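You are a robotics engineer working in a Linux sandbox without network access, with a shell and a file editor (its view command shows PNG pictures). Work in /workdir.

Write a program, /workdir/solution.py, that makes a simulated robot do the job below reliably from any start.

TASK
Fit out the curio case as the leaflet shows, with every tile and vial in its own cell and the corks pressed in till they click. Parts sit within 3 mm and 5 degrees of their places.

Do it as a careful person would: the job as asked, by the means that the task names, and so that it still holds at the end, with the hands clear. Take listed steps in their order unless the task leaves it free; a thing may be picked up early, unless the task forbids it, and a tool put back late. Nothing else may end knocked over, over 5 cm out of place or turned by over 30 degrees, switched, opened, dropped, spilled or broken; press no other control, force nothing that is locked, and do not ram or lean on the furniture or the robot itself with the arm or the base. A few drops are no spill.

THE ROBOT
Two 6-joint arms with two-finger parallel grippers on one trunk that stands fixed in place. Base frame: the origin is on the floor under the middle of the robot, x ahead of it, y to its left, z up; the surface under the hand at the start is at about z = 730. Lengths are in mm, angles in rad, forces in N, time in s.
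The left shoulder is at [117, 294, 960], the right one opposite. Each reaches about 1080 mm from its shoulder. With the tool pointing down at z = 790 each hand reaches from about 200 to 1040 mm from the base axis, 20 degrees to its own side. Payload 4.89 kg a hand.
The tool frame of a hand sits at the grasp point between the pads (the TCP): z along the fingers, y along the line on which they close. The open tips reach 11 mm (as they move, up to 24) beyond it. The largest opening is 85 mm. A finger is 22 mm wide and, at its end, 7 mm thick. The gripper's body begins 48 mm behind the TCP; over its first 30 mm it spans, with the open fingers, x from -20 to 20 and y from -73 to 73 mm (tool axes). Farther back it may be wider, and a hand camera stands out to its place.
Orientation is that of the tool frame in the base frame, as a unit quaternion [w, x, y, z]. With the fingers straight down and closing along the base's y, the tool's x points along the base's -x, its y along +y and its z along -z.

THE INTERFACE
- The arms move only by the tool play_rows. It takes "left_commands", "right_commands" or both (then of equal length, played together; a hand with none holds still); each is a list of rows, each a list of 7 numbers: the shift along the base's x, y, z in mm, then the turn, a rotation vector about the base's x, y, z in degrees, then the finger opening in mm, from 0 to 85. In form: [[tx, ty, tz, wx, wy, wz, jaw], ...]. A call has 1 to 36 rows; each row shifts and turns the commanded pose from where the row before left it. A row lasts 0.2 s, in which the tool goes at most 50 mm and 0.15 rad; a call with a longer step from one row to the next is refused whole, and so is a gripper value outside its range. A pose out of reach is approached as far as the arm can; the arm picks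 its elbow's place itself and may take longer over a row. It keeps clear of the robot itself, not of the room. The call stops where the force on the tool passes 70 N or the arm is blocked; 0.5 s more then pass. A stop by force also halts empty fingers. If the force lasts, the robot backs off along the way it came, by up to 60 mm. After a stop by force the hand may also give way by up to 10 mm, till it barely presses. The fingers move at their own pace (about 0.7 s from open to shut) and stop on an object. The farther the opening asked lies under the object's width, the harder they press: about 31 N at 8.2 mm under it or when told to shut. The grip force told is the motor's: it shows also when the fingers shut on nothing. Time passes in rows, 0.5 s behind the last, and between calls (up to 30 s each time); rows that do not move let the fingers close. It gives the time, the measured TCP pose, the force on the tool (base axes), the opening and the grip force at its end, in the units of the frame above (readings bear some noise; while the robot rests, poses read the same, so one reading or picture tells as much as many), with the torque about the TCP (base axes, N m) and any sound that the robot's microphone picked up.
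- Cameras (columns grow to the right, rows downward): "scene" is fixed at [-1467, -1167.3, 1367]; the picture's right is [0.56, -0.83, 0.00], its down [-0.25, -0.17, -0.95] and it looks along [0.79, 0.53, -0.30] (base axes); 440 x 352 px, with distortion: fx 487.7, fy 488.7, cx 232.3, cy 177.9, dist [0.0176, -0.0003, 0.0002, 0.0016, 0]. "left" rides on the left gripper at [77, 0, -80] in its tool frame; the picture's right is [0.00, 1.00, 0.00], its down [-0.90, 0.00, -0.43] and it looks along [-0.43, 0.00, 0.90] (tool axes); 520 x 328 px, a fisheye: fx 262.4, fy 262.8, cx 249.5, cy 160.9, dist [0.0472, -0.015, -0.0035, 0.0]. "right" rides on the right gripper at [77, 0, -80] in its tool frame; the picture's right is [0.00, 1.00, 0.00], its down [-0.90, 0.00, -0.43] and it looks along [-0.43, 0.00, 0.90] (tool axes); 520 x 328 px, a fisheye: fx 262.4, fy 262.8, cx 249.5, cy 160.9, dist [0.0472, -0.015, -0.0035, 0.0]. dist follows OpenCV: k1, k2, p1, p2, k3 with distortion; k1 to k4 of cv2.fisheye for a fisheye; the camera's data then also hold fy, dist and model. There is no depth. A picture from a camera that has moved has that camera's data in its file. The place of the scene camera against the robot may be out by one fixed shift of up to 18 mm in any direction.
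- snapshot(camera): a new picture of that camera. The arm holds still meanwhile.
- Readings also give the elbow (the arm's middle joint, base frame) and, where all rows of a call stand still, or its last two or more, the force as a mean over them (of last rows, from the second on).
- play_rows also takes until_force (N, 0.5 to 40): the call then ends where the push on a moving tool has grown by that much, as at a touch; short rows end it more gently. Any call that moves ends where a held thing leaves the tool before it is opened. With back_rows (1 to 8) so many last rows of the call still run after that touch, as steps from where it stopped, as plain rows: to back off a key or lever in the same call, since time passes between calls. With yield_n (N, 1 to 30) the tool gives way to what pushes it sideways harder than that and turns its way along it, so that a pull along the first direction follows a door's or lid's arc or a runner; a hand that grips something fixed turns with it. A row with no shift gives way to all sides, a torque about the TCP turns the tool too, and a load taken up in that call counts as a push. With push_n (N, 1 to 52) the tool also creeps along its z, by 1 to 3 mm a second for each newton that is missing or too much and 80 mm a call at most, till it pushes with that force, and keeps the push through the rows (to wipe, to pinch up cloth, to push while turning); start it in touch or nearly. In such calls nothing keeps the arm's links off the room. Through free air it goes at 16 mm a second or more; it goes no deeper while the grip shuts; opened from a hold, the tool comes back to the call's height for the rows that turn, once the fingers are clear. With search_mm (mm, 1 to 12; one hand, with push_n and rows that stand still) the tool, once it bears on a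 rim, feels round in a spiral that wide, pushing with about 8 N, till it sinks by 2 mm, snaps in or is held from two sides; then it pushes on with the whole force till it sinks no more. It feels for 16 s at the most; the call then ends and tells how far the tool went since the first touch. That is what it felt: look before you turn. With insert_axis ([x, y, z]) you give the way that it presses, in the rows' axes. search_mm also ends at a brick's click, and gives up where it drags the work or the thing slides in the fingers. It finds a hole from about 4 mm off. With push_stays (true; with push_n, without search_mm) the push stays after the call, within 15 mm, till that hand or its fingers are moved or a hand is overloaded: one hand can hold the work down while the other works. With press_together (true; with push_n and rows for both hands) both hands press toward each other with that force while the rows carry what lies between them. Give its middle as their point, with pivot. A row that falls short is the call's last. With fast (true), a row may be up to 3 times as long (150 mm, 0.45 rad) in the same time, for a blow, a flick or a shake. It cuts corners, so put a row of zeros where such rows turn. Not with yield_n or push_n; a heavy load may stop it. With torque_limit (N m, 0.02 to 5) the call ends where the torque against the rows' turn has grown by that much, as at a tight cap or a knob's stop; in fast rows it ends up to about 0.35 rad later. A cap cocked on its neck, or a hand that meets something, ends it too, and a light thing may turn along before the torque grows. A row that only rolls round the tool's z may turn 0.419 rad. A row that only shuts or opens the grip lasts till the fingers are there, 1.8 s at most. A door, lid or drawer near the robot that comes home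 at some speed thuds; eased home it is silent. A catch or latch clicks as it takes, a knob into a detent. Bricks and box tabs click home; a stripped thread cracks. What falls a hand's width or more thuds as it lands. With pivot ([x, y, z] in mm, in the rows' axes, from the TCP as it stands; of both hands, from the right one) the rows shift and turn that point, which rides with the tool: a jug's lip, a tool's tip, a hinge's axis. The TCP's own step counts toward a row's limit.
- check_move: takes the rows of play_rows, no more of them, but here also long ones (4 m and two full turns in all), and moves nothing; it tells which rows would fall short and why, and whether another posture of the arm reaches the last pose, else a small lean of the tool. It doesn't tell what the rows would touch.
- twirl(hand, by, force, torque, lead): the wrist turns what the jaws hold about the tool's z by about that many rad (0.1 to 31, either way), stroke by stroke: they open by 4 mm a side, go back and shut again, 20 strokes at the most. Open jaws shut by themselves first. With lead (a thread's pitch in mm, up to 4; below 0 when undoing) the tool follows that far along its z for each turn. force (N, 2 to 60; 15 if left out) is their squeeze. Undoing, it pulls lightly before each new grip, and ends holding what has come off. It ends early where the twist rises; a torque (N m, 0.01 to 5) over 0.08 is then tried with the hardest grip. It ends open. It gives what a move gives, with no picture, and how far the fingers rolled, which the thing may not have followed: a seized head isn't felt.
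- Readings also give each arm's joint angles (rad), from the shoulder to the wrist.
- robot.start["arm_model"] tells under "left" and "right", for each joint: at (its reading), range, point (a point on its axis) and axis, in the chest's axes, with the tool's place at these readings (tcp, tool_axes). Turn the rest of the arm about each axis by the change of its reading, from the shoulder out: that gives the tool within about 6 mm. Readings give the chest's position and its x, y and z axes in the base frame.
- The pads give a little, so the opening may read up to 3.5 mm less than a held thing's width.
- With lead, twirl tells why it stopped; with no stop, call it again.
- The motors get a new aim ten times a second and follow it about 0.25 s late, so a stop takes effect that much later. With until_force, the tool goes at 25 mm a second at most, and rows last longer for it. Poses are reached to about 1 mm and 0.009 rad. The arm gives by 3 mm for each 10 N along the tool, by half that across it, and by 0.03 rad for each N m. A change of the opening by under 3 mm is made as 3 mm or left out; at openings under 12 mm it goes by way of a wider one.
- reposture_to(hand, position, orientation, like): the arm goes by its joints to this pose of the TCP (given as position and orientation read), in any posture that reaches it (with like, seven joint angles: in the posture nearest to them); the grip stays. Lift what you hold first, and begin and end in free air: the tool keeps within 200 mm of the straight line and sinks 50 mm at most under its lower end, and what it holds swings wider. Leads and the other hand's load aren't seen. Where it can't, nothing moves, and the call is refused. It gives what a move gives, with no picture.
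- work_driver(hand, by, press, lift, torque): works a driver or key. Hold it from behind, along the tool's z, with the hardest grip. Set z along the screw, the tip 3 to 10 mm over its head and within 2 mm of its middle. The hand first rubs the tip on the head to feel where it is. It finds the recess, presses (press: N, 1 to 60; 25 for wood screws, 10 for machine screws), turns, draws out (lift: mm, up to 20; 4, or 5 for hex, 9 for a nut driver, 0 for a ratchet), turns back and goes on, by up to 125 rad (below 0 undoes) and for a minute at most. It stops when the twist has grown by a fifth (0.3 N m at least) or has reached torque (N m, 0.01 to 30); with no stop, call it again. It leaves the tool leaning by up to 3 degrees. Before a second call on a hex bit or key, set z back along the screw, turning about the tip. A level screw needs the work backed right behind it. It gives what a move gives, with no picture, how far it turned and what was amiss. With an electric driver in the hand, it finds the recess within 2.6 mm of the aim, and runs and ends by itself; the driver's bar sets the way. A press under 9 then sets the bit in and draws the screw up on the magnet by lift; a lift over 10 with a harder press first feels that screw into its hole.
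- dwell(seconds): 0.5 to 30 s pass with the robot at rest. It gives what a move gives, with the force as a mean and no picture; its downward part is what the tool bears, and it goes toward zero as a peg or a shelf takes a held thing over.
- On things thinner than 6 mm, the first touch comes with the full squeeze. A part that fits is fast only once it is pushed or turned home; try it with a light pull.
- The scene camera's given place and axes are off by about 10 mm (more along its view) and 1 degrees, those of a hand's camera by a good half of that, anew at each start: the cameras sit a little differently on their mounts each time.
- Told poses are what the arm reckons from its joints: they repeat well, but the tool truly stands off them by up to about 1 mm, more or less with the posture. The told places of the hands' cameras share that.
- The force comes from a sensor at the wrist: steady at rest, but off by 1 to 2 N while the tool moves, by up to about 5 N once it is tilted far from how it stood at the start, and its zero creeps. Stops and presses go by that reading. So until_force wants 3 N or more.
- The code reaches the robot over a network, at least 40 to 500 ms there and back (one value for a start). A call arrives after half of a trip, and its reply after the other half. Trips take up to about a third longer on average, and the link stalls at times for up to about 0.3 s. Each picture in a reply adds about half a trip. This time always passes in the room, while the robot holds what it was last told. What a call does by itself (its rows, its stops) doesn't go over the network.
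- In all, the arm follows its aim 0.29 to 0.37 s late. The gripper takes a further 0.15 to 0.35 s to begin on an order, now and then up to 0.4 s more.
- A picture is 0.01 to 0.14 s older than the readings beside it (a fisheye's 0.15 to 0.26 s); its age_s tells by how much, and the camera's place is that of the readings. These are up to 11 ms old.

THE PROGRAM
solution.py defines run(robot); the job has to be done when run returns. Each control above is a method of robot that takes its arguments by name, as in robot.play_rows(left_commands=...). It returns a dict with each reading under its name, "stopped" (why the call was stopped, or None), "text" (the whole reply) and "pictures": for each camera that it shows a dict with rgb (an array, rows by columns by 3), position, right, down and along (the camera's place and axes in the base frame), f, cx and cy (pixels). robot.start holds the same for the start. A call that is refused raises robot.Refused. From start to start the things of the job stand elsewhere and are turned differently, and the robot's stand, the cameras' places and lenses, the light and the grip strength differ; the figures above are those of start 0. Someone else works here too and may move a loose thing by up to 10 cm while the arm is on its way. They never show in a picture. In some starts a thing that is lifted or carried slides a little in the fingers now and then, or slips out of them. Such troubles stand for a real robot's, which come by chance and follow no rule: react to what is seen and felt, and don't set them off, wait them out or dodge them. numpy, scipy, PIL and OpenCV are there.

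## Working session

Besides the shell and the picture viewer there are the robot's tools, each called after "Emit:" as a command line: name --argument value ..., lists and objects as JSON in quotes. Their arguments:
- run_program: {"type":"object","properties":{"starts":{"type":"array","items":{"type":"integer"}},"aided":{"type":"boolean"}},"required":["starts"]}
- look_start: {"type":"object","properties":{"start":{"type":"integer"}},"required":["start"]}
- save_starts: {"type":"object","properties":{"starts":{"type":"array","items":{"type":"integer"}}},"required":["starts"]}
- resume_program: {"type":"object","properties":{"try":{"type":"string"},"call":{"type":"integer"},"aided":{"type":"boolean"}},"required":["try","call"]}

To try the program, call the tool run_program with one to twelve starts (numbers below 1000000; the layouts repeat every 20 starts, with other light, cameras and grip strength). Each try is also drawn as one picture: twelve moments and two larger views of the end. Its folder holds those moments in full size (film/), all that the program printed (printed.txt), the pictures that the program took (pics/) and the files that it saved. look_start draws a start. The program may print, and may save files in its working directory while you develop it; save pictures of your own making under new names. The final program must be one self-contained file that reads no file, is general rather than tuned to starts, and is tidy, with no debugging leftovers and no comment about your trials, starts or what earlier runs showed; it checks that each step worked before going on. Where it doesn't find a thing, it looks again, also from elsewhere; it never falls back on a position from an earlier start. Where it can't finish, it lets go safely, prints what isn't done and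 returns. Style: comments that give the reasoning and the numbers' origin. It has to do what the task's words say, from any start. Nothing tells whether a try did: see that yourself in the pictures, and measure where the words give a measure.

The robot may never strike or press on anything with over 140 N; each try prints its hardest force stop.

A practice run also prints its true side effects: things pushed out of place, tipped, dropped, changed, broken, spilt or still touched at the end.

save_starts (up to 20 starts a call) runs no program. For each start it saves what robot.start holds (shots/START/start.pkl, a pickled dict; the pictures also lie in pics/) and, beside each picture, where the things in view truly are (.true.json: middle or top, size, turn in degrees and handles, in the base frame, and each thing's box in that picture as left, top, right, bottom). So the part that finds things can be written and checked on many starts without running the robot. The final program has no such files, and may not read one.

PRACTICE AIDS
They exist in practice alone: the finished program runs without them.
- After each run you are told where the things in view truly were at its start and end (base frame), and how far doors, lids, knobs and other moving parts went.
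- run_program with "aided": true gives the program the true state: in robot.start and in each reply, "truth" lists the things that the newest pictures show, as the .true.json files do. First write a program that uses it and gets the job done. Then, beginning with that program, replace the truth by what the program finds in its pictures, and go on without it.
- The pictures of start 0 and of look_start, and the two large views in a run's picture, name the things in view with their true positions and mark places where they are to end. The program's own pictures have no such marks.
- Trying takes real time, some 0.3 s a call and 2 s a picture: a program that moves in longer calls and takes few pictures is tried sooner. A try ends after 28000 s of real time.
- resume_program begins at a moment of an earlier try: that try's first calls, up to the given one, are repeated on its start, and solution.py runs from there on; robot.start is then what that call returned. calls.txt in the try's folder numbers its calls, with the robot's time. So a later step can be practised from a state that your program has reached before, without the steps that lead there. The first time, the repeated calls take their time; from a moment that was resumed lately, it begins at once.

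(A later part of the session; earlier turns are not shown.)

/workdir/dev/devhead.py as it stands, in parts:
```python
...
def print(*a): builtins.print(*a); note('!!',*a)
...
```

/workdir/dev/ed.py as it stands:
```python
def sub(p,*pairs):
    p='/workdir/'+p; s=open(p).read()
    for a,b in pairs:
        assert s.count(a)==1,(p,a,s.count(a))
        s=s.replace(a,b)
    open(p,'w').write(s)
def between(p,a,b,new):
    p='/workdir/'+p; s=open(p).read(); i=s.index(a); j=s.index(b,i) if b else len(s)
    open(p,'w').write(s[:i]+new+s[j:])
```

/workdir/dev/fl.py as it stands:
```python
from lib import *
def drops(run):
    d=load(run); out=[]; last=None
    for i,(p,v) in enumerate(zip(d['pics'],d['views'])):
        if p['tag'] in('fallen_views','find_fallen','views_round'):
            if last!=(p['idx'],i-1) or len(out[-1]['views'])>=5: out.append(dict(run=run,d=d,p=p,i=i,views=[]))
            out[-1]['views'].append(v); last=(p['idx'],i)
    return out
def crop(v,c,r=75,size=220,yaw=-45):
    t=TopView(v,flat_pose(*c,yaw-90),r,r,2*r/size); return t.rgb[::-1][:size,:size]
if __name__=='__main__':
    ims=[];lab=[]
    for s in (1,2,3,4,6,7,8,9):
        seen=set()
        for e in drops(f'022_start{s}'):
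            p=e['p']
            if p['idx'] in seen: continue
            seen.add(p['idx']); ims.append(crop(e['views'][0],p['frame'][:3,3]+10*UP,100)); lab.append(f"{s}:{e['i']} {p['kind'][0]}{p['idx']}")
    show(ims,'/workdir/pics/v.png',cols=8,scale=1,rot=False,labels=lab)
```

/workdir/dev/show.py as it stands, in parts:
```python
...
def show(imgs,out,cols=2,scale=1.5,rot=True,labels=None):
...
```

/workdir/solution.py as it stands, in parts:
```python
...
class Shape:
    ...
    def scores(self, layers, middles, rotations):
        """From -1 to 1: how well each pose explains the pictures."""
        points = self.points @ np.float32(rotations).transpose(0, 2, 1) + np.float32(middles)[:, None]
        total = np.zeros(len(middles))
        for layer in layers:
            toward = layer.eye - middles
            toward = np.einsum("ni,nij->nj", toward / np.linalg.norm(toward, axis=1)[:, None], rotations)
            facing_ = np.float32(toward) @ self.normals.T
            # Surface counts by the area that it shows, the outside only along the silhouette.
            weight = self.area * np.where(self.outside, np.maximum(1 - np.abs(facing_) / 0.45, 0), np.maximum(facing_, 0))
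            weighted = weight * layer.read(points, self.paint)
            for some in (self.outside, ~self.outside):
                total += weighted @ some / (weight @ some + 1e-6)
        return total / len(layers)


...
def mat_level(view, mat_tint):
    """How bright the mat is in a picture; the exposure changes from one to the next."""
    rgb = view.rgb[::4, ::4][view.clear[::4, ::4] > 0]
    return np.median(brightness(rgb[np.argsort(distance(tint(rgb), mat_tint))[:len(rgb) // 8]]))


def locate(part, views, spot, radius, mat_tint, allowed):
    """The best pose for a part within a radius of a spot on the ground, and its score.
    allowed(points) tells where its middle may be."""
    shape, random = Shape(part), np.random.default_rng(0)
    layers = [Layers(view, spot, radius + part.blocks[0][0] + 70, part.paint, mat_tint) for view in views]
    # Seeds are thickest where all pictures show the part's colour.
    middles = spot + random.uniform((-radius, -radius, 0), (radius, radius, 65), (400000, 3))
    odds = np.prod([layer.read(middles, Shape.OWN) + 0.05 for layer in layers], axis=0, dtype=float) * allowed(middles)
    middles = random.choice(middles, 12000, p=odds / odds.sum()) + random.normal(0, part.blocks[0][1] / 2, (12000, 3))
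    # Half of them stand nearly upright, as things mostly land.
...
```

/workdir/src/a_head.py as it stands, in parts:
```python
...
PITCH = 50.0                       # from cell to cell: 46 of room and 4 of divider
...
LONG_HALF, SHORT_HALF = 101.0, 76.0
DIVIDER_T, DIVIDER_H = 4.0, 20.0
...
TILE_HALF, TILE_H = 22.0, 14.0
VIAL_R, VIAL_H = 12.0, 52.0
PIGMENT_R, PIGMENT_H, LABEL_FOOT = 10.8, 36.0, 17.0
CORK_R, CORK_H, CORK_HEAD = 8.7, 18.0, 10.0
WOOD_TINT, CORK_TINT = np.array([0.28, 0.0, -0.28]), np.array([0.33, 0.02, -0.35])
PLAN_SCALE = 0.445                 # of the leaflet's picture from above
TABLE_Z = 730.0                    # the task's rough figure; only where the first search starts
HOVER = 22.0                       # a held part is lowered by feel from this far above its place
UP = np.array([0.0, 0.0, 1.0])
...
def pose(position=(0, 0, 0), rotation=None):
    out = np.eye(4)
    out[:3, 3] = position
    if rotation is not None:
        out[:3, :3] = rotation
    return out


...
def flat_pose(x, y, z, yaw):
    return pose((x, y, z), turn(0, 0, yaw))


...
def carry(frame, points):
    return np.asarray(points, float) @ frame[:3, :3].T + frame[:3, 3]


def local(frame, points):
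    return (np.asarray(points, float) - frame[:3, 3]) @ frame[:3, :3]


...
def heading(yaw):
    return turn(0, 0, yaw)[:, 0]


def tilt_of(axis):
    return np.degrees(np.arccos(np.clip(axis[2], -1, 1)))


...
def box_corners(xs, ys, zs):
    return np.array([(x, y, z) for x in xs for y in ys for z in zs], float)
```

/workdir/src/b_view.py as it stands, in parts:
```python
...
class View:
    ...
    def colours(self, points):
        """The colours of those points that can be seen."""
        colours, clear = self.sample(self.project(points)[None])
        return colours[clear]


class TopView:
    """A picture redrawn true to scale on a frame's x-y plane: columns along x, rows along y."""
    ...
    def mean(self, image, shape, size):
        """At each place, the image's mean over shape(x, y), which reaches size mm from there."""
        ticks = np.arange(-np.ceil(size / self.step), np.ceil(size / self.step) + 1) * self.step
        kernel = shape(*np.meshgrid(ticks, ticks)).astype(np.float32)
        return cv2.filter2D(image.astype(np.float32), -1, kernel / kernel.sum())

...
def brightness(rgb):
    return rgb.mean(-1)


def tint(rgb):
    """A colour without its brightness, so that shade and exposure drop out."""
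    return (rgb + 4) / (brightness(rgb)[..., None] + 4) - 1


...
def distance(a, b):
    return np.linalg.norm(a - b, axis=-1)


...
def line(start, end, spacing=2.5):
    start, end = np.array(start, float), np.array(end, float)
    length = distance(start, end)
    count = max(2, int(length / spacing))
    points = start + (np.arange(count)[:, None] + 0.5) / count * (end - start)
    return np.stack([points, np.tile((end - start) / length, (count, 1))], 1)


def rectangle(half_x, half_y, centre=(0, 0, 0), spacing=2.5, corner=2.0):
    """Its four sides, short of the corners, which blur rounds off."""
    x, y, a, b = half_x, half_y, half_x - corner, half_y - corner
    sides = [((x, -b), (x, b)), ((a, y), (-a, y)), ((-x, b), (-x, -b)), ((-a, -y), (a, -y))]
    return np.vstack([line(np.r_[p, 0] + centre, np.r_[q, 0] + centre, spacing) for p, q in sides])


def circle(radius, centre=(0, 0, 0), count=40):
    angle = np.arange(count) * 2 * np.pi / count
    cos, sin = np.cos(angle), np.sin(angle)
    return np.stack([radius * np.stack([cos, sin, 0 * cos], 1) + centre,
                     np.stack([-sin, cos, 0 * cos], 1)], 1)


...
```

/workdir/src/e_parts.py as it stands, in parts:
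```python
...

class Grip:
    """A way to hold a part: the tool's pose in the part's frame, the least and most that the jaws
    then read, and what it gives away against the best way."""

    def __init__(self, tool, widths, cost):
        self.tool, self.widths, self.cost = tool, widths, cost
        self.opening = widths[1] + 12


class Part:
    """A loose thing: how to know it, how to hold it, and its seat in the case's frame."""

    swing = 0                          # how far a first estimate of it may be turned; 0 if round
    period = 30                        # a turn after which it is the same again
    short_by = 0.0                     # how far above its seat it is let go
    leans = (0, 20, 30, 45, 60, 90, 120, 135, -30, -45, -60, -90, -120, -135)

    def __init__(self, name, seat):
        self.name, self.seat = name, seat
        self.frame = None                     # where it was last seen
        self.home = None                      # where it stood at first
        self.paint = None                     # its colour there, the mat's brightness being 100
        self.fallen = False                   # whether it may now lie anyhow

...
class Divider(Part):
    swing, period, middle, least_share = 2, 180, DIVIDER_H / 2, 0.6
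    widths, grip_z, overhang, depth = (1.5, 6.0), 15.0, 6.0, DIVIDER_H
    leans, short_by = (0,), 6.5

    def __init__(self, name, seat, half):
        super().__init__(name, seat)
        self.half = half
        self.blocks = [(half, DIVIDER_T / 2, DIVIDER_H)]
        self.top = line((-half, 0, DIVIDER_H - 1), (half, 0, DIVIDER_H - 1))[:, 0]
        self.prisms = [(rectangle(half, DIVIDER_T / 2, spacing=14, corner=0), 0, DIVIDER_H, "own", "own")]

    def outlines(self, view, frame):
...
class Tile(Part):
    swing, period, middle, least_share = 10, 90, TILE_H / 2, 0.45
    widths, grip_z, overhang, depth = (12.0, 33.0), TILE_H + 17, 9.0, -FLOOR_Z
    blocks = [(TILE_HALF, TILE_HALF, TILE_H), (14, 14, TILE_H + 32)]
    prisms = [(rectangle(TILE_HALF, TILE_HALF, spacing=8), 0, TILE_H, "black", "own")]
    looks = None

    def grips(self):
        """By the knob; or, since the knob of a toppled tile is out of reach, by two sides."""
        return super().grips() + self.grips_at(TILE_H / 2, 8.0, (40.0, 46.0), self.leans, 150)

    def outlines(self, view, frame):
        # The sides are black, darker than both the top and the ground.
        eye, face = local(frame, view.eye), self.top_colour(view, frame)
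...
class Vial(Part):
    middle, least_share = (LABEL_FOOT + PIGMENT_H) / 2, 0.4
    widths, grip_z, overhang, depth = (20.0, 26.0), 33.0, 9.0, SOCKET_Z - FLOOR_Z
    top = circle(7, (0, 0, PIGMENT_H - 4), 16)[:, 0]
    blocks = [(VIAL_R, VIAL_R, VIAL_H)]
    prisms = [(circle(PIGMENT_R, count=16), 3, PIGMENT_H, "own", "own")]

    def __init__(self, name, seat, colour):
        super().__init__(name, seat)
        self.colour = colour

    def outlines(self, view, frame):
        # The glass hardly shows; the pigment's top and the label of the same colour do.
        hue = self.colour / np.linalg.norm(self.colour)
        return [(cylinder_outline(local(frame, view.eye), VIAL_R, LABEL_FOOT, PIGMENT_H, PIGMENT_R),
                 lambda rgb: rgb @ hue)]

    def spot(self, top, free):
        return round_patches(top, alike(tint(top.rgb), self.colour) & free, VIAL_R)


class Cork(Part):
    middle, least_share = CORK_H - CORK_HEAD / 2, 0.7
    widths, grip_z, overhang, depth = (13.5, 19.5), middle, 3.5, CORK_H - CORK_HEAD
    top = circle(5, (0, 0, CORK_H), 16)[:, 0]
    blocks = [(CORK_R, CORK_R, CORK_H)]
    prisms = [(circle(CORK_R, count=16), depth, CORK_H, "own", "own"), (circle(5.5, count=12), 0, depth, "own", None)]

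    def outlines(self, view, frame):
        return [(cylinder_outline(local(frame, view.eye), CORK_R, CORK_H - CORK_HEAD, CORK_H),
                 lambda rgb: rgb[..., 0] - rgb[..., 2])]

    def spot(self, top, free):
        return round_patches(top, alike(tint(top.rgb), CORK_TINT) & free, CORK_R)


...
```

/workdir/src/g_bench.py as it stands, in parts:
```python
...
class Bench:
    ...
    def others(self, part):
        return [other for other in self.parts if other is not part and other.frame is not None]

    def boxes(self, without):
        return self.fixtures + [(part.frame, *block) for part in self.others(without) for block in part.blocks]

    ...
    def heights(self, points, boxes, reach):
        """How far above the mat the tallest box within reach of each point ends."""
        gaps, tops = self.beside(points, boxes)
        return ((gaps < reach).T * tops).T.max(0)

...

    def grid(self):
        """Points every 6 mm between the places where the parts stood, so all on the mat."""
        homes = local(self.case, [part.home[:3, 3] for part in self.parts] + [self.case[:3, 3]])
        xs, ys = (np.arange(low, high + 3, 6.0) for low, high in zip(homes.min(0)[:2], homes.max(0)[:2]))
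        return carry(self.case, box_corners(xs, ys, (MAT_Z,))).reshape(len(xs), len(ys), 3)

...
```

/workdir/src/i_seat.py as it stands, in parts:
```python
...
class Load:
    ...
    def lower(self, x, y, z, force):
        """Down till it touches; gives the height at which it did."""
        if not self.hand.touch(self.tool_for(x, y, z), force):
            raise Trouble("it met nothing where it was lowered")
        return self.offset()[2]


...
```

View /workdir/pics/v.png

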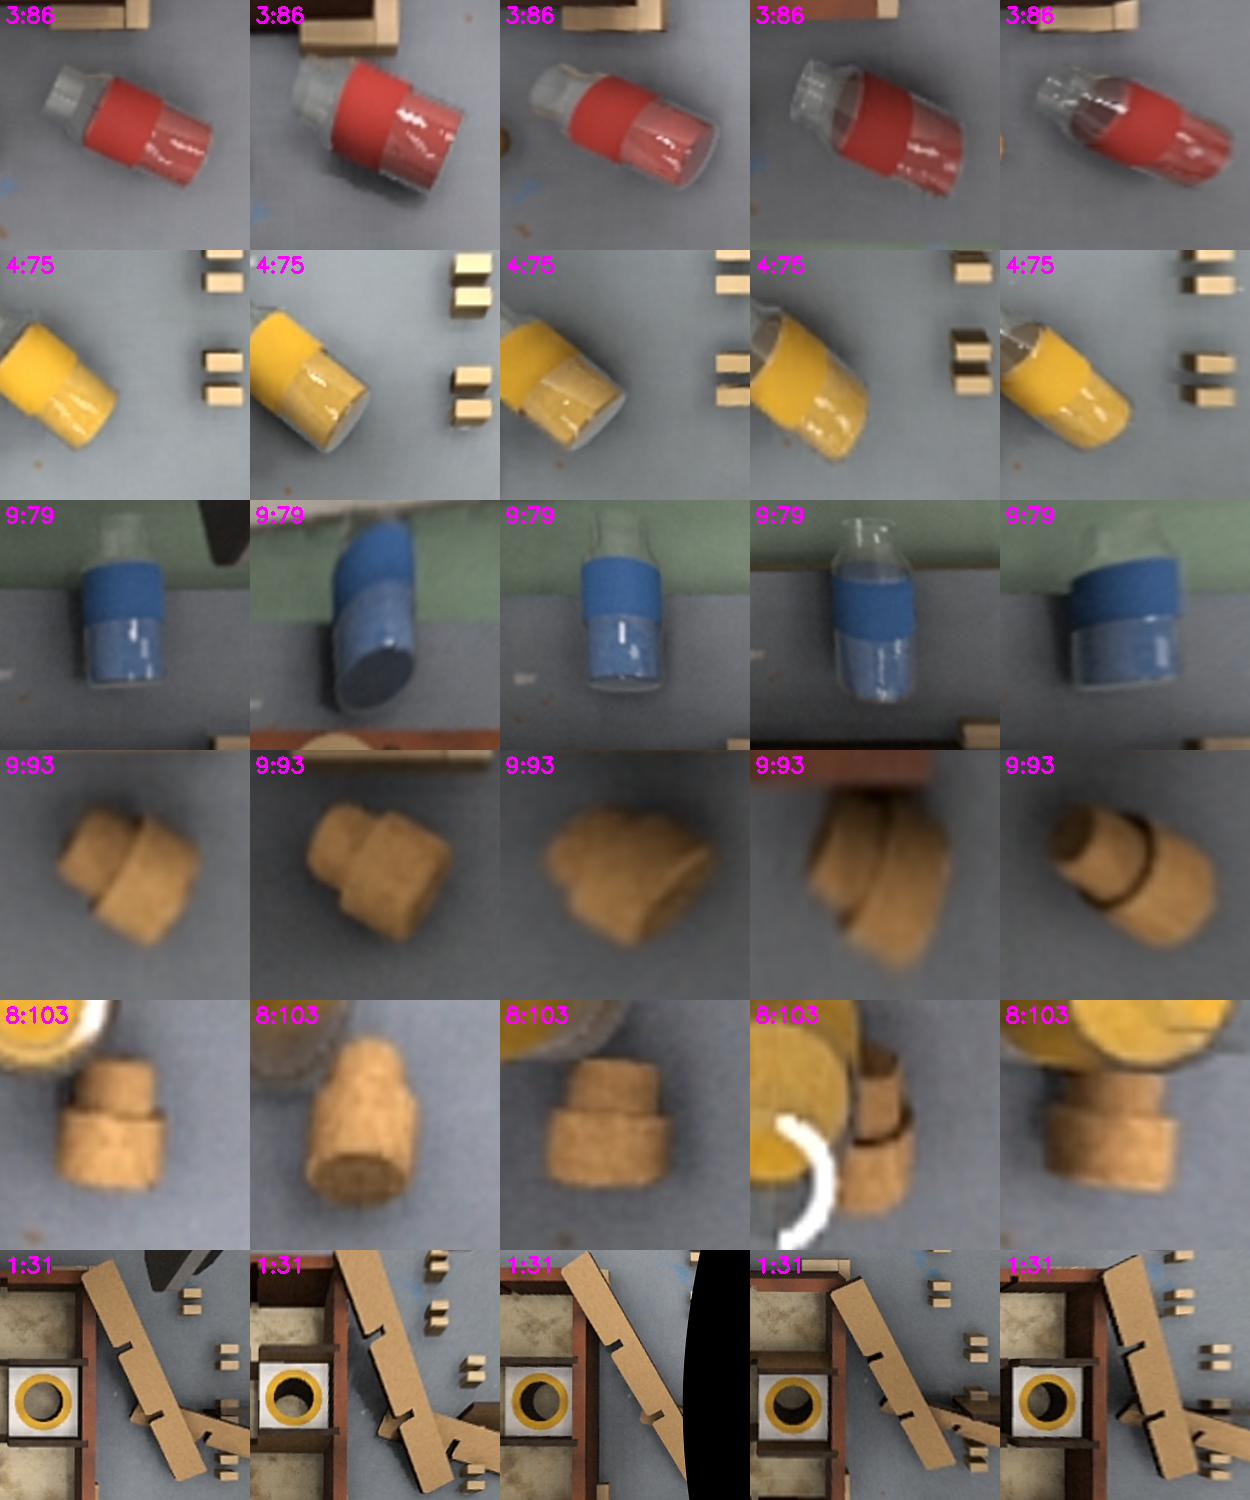

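```bash
cd /workdir; cat > src/h_lost.py <<'E'
# ----------------------------------------------------------------------------------------------
# A part that has fallen may lie anyhow. Its pose is the one in which its shape best covers its
# colours, and no more than that, in pictures from several sides, while it rests on something.
# ----------------------------------------------------------------------------------------------
class Shape:
    """Points on a part's surface and just outside it, with their normals and what they should show."""

    def __init__(self, part):
        rows = []

        def add(points, normals, paint, weight):
            rows.append(np.c_[points, normals + 0 * points, np.tile((paint, weight), (len(points), 1))])

        for ring, low, high, paints in part.prisms:
            points, out = ring[:, 0], np.cross(ring[:, 1], UP)
            width = distance(points, np.roll(points, 1, 0)).mean()
            inset = min(3.0, (points * out).sum(1).min())
            for z in low + (high - low) * np.array([0.2, 0.8]):
                add(points + z * UP, out, paints[1], width * (high - low) / 2)
                add(points + z * UP + 1.7 * out, out, OUTSIDE, width)
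            for z, up, paint in ((low, -UP, paints[0]), (high, UP, paints[2])):
                if paint is not None:
                    add(points - inset * out + z * UP, up, paint, width * (points * out).sum(1).mean() / 2)
                    for slant in (0.92 * out + 0.38 * up, 0.38 * out + 0.92 * up):
                        add(points + z * UP + 1.7 * slant, slant, OUTSIDE, width)
        for side in (1, -1):
            add(part.notches + (0, side * DIVIDER_T / 2, 0), np.array([0, side, 0]), NOTCH, 1.0)
        rows = np.vstack(rows).astype(np.float32)
        self.paint, self.weight = rows[:, 6].astype(int), rows[:, 7]
        self.groups = np.float32([self.paint < OUTSIDE, self.paint == OUTSIDE, self.paint == NOTCH]).T
        self.middle = np.float32(part.centre * UP)
        self.points, self.normals = rows[:, :3] - self.middle, rows[:, 3:6]
        self.solid = np.float32(np.vstack([self.points[self.paint < OUTSIDE], part.tips - self.middle]))

    def scores(self, layers, middles, rotations):
        """Up to about 1: how well each pose explains the pictures."""
        points = self.points @ rotations.transpose(0, 2, 1) + middles[:, None]
        total = 0
        for layer in layers:
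            toward = layer.eye - middles
            toward = np.einsum("ni,nij->nj", toward / np.linalg.norm(toward, axis=1)[:, None], rotations)
            facing_ = toward @ self.normals.T
            # Surface counts by the area that it shows, the outside only along the silhouette.
            weight = self.weight * np.maximum(np.where(self.paint == OUTSIDE, 1 - np.abs(facing_) / 0.45, facing_), 0)
            means = (weight * layer.read(points, self.paint)) @ self.groups / (weight @ self.groups + 0.5)
            total = total + means @ (1.0, 0.8, 0.2)
        return total / len(layers)


class Layers:
    """A picture as maps, on the ground's plane, of how well it shows each of a part's paints."""

    def __init__(self, view, spot, half, part, mat_tint):
        top = TopView(view, pose(spot), half, half, 0.7)
        rgb = top.rgb * 100 / mat_level(view, mat_tint)
        tints, level = tint(rgb), brightness(rgb)
        # Faces turned from the light are down to a third as bright as those turned up.
        own, pale = (np.exp(-(distance(tints, share * tint(part.paint)) / (0.06 + 0.25 * np.linalg.norm(tint(part.paint)))) ** 2)
                     * np.interp(level / brightness(part.paint), (0.15, 0.3, 1.6, 2.2), (0, 1, 1, 0))
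                     for share in (1.0, 0.65))
        dark = np.interp(level, (42, 62), (1, 0)) * np.interp(distance(tints, DARK_TINT), (0.15, 0.3), (1, 0))
        maps = [own, pale, dark]
        self.any = np.max([maps[paint] for *_, paints in part.prisms for paint in paints if paint is not None], axis=0)
        unseen = np.reshape((0.35, 0.35, 0.35, -0.25, 0.0), (5, 1, 1))
        self.maps = np.float32(np.where(top.clear, maps + [-self.any, 0.5 - own], unseen))
        self.eye, self.corner, self.step = np.float32(view.eye), np.float32(top.points[0, 0]), top.step

    def read(self, points, which):
        sight = points - self.eye
        flat = (self.eye - self.corner)[:2] + sight[..., :2] * ((self.corner[2] - self.eye[2]) / sight[..., 2:])
        index = np.clip(flat / self.step + 0.5, 0, self.maps.shape[1] - 1).astype(np.int32)
        return self.maps[which, index[..., 1], index[..., 0]]


class Relief:
    """The bench round a spot as two height maps: what is surely solid, and what may bear a part."""

    def __init__(self, bench, part, spot, half):
        ticks = np.arange(-half, half, 1.0)
        points = spot + box_corners(ticks, ticks, (0,))
        sure = bench.fixtures + [(other.frame, *box) for other in bench.others(part) for box in other.cores]
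        low = bench.heights(points, sure, -1.0)
        # Beyond the parts' places the mat may have ended.
        low[(low == 0) & ~bench.on_mat(points)] = -MAT_T
        self.maps = np.float32([low, bench.heights(points, bench.boxes(part), 4.0)]).reshape(2, len(ticks), -1)
        self.corner = np.float32(points[0])

    def gaps(self, points):
        points = points - self.corner
        index = np.clip(points[..., :2] + 0.5, 0, self.maps.shape[1] - 1).astype(np.int32)
        return points[..., 2] - self.maps[:, index[..., 0], index[..., 1]]

    def faults(self, middles, arms):
        """In mm: how deep a body sinks into things, and how far it could tip before it is borne."""
        low, high = self.gaps(middles[:, None] + arms)
        ways = np.float32([heading(yaw) for yaw in range(0, 360, 60)])
        tips = np.where(arms @ ways.T > -2, high[..., None], 99).min(1).max(1)
        return np.maximum(-low.min(1) - 1, 0) + np.clip(tips - 1.5, 0, 8) / 2


def mat_level(view, mat_tint):
    """How bright the mat is in a picture; the exposure changes from one to the next."""
    rgb = view.rgb[::4, ::4][view.clear[::4, ::4] > 0]
    return np.median(brightness(rgb[np.argsort(distance(tint(rgb), mat_tint))[:len(rgb) // 8]]))


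def locate(part, views, spot, radius, bench):
    """The best pose for a part within a radius of a spot on the ground, and its score."""
    shape, random, count = Shape(part), np.random.default_rng(len(views)), 20000
    half = radius + part.blocks[0][0]
    layers = [Layers(view, spot, half + 60, part, bench.mat_tint) for view in views]
    relief = Relief(bench, part, spot, half + 20)
    # Seeds are thickest in free space where all pictures show one of the part's colours.
    places = np.float32(spot + random.uniform((-radius, -radius, -MAT_T), (radius, radius, 75), (500000, 3)))
    odds = np.prod([0.03 - layer.read(places, OUTSIDE) for layer in layers], axis=0, dtype=float)
    odds *= relief.gaps(places)[0] > 2
    middles = random.choice(places, count, p=odds / odds.sum()) + random.normal(0, part.blocks[0][1] / 2, (count, 3))
    # Most things come to rest upright or on their side.
    angles = random.uniform(0, 360, (count, 3))
    angles[:, 1] = np.choose(random.integers(0, 3, count), [0, 90, angles[:, 1] / 2]) + random.normal(0, 5, count)
    if isinstance(part, Divider):
        angles[:, 2] = random.normal(0, 7, count)
    rotations = Rotation.from_euler("ZXZ", angles, degrees=True).as_matrix()

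    def rate(middles, rotations):
        middles, rotations = np.float32(middles), np.float32(rotations)
        return shape.scores(layers, middles, rotations) \
            - 0.04 * relief.faults(middles, shape.solid @ rotations.transpose(0, 2, 1))

    def rate_all():
        return np.concatenate([rate(middles[i:i + 400], rotations[i:i + 400]) for i in range(0, len(middles), 400)])

    # The best seeds each climb by random steps, which shrink as the field is thinned out. Some
    # steps are half turns, which leave the silhouette nearly as it is.
    scores = rate_all()
    arms = np.sqrt((shape.points ** 2).mean(0).sum() - (shape.points ** 2).mean(0))
    for step, kept in zip(np.geomspace(5, 0.3, 36), np.geomspace(300, 5, 36).astype(int)):
        best = np.argsort(-scores)[:kept]
        tries = max(10, 1500 // kept)
        steps = random.normal(0, step, (kept, tries, 6)) * (random.random((kept, tries, 6)) < 0.6)
        steps[:, :4] = 0
        steps[:, 1:4, 3:] = np.diag(np.pi * arms)
        steps = steps.reshape(-1, 6)
        middles = middles[best].repeat(tries, 0) + steps[:, :3]
        rotations = rotations[best].repeat(tries, 0) @ Rotation.from_rotvec(steps[:, 3:] / arms).as_matrix()
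        scores = rate_all()
        best = scores.reshape(kept, tries).argmax(1) + np.arange(kept) * tries
        middles, rotations, scores = middles[best], rotations[best], scores[best]
    best = scores.argmax()
    return pose(middles[best], rotations[best]) @ pose(-shape.middle), scores[best]


E
cd dev; python3 - <<'E'
from ed import *
sub('src/a_head.py',('''WOOD_TINT, CORK_TINT = np.array([0.28, 0.0, -0.28]), np.array([0.33, 0.02, -0.35])
''','''WOOD_TINT, CORK_TINT = np.array([0.28, 0.0, -0.28]), np.array([0.33, 0.02, -0.35])
DARK_TINT = np.array([0.14, -0.02, -0.12])      # the cut edges of dividers and tiles
MAT_T = 10.6                       # how far the table lies below the mat
'''))
sub('src/e_parts.py',
('''class Grip:''','''OWN, PALE, DARK, OUTSIDE, NOTCH = range(5)       # what a point of a part's shape should show


class Grip:'''),
('''    leans = (0, 20, 30, 45, 60, 90''','''    notches = tips = np.zeros((0, 3))  # points in its notches; points of it that hardly show
    leans = (0, 20, 30, 45, 60, 90'''),
('''        self.blocks = [(half, DIVIDER_T / 2, DIVIDER_H)]
        self.top = line((-half, 0, DIVIDER_H - 1), (half, 0, DIVIDER_H - 1))[:, 0]
        self.prisms = [(rectangle(half, DIVIDER_T / 2, spacing=14, corner=0), 0, DIVIDER_H, "own", "own")]
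''','''        self.paint = 125 * (1 + WOOD_TINT)
        self.blocks = self.cores = [(half, DIVIDER_T / 2, DIVIDER_H)]
        self.prisms = [(rectangle(half, DIVIDER_T / 2, spacing=14, corner=0), 0, DIVIDER_H, (DARK, OWN, DARK))]
        # Long dividers are notched from above, short ones from below.
        self.notches = box_corners((-PITCH, 0, PITCH), (0,), (13, 17)) if half == LONG_HALF \\
            else box_corners((-PITCH / 2, PITCH / 2), (0,), (3, 7))
'''),
('''    leans, short_by = (0,), 6.5
''','''    leans, short_by, centre = (0,), 6.5, DIVIDER_H / 2
'''),
('''    prisms = [(rectangle(TILE_HALF, TILE_HALF, spacing=8), 0, TILE_H, "black", "own")]
''','''    cores = [blocks[0], (6, 6, TILE_H + 16)]
    prisms = [(rectangle(TILE_HALF, TILE_HALF, spacing=8), 0, TILE_H, (DARK, DARK, OWN))]
    centre, tips = 10.0, circle(9, (0, 0, TILE_H + 19), 8)[:, 0]
'''),
('''    prisms = [(circle(PIGMENT_R, count=16), 3, PIGMENT_H, "own", "own")]
''','''    cores = [(8, 8, VIAL_H)]
    prisms = [(circle(PIGMENT_R, count=16), 1.5, LABEL_FOOT, (PALE, PALE, None)),
              (circle(VIAL_R, count=16), LABEL_FOOT, PIGMENT_H, (None, OWN, PALE))]
    centre, tips = 22.0, np.vstack([circle(VIAL_R, count=8), circle(8, (0, 0, VIAL_H), 8)])[:, 0]
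'''),
('''    top = circle(7, (0, 0, PIGMENT_H - 4), 16)[:, 0]
''',''),
('''        self.colour = colour
''','''        self.colour, self.paint = colour, 100 * (1 + colour)
'''),
('''    prisms = [(circle(CORK_R, count=16), depth, CORK_H, "own", "own"), (circle(5.5, count=12), 0, depth, "own", None)]
''','''    cores = [(6, 6, CORK_H)]
    prisms = [(circle(CORK_R, count=16), depth, CORK_H, (OWN, OWN, OWN)), (circle(6.2, count=12), 0, depth, (OWN, OWN, None))]
    centre, tips = 10.5, circle(5.5, count=8)[:, 0]
'''))
sub('src/g_bench.py',('''    def grid(self):
        """Points every 6 mm between the places where the parts stood, so all on the mat."""
        homes = local(self.case, [part.home[:3, 3] for part in self.parts] + [self.case[:3, 3]])
        xs, ys = (np.arange(low, high + 3, 6.0) for low, high in zip(homes.min(0)[:2], homes.max(0)[:2]))
''','''    def span(self):
        """The least and most x and y, in the case's frame, at which parts stood: all on the mat."""
        homes = local(self.case, [part.home[:3, 3] for part in self.parts] + [self.case[:3, 3]])[:, :2]
        return homes.min(0), homes.max(0)

    def on_mat(self, points):
        (low, high), points = self.span(), local(self.case, points)[..., :2]
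        return ((points > low - 15) & (points < high + 15)).all(-1)

    def grid(self):
        xs, ys = (np.arange(low, high + 3, 6.0) for low, high in zip(*self.span()))
'''))
E
cat > t12.py <<'E'
from fl import *
import itertools
def rebuild(e):
    d,p=e['d'],e['p']; b=d['bench']; bench=Bench(b['case'],b['facing']); bench.fixtures=b['fixtures']; bench.leaflet=b['leaflet']; bench.mat_tint=b['mat_tint']
    for (k,a),F in zip(b['parts'],p['frames']):
        q={'Divider':lambda:Divider('',None,a['half']),'Tile':lambda:Tile('',None),'Vial':lambda:Vial('',None,a['colour']),'Cork':lambda:Cork('',None)}[k]()
        q.seat,q.home,q.frame=a['seat'],a['home'],F
        if q.paint is None: q.paint=a['paint']
        bench.parts.append(q)
    return bench,bench.parts[p['idx']]
def wire(part,F):
    o=[]
    for ring,lo,hi,_ in part.prisms:
        if isinstance(part,(Tile,Divider)): ring=rectangle(*part.blocks[0][:2],spacing=3,corner=0)
        o+=[carry(F,ring[:,0]+z*UP) for z in (lo,hi)]
    return np.vstack(o),carry(F,np.vstack([part.notches,[[0,0,part.blocks[-1][2]]]]))
def pic(v,part,F,size=190):
    c=carry(F,part.centre*UP); r=max(part.blocks[0][0]*1.25,part.blocks[-1][2]*.95)
    im=np.ascontiguousarray(np.clip(crop(v,c,r,size),0,255).astype(np.uint8))
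    for pts,col,rad in zip(wire(part,F),((0,255,255),(255,0,255)),(0,2)):
        q=v.eye+(pts-v.eye)*((c[2]-v.eye[2])/(pts[:,2]-v.eye[2]))[:,None]; q=local(flat_pose(*c,-135),q)
        for x,y,_ in q: cv2.circle(im,(int((x+r)/(2*r)*size),int((r-y)/(2*r)*size)),max(rad,1) if rad else 1,col,-1)
    return im
def one(a):
    run,i=a; e=[e for e in drops(run) if e['i']==i][0]; bench,part=rebuild(e); t=time.time()
    F,sc=locate(part,e['views'],np.r_[e['p']['frame'][:2,3],bench.ground],110,bench); t=time.time()-t
    tr=[x for x in (e['p']['truth'] or []) if type(part).__name__.lower() in x['name']]
    h=lambda x:x['size'][2]/2
    x=min(tr,key=lambda x:distance(np.array(x['centre']),carry(F,h(x)*UP)),default=None)
    s=f"{run[-1]}:{i} {type(part).__name__[0]} sc {sc:.2f} z {F[2,3]-bench.ground:.0f} tilt {tilt_of(F[:3,2]):.0f}"
    if x and distance(np.array(x['centre']),carry(F,h(x)*UP))<40: s+=f" true {x.get('tilt',0)} err {(carry(F,h(x)*UP)-x['centre']).round(0)}"
    return s+f' {t:.1f}s',np.hstack([pic(v,part,F) for v in e['views'][:2]]),f'{run[-1]}:{i} {sc:.2f}'
ALL={'D':'1:24 1:31 1:38 6:20 x7:21','T':'2:38 2:45 2:52 2:59 2:66 2:73 6:110 6:117 6:124 6:131 6:138 6:145 7:61 7:68 7:75 7:82 7:89',
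 'V':'3:72 3:79 3:86 4:75 4:82 4:89 7:96 8:75 8:82 8:89 9:72 9:79 9:86','C':'3:93 3:100 3:107 4:96 4:103 8:96 8:103 8:110 9:93 9:100'}
if __name__=='__main__':
    from multiprocessing import Pool
    names=' '.join(ALL.get(a,a) for a in sys.argv[1:]).split()
    jobs=[(('021_start'+n[1]) if n[0]=='x' else n.split(':')[0] if '_' in n else '022_start'+n[0],int(n.split(':')[1])) for n in names]
    out=Pool(2).map(one,jobs,1)
    for s,_,_ in out: print(s)
    show([o[1] for o in out],'/workdir/pics/v.png',cols=4,scale=1,rot=False,labels=[o[2] for o in out])
E
OMP_NUM_THREADS=1 python3 t12.py D T
```

```text
1:24 D sc 0.50 z -1 tilt 2 true 0 err [-2.  0. -1.] 7.5s
1:31 D sc 0.70 z 15 tilt 76 true 79 err [-1.  2. -1.] 7.5s
1:38 D sc 0.47 z 15 tilt 71 true 80 err [1. 1. 0.] 7.4s
6:20 D sc 0.27 z 20 tilt 80 true 9 err [-21. -10.  -6.] 9.3s
7:21 D sc 0.58 z 16 tilt 84 8.5s
2:38 T sc 0.48 z 24 tilt 4 true 0 err [-1.  1. -1.] 4.6s
2:45 T sc 0.55 z 25 tilt 1 true 0 err [0. 2. 0.] 4.8s
2:52 T sc 0.70 z 27 tilt 124 true 118 err [ 0. -2. -2.] 4.5s
2:59 T sc 0.53 z 26 tilt 134 true 118 err [-1. -4. -5.] 4.6s
2:66 T sc 0.57 z 25 tilt 126 true 118 err [ 0. -1. -4.] 4.5s
2:73 T sc 0.63 z 30 tilt 134 true 132 err [-1.  1. -3.] 4.4s
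6:110 T sc 0.47 z 14 tilt 33 true 31 err [-0.  1. -3.] 4.7s
6:117 T sc 0.45 z 5 tilt 9 true 8 err [-1.  1.  0.] 4.7s
6:124 T sc 0.68 z 29 tilt 117 true 117 err [-1.  2. -3.] 4.5s
6:131 T sc 0.64 z 30 tilt 116 true 117 err [-2.  1. -1.] 4.5s
6:138 T sc 0.70 z 29 tilt 118 true 117 err [-1.  1. -3.] 4.4s
6:145 T sc 0.62 z 29 tilt 117 true 117 err [-1.  0. -3.] 4.5s
7:61 T sc 0.66 z 21 tilt 81 true 80 err [ 0.  1. -0.] 4.8s
7:68 T sc 0.60 z 0 tilt 1 true 0 err [ 1. -1.  1.] 4.5s
7:75 T sc 0.58 z 20 tilt 65 true 65 err [1. 0. 0.] 4.2s
7:82 T sc 0.55 z 1 tilt 5 true 0 err [-1. -1.  1.] 4.0s
7:89 T sc 0.51 z 33 tilt 163 true 40 err [ -5.  -6. -11.] 3.9s
```

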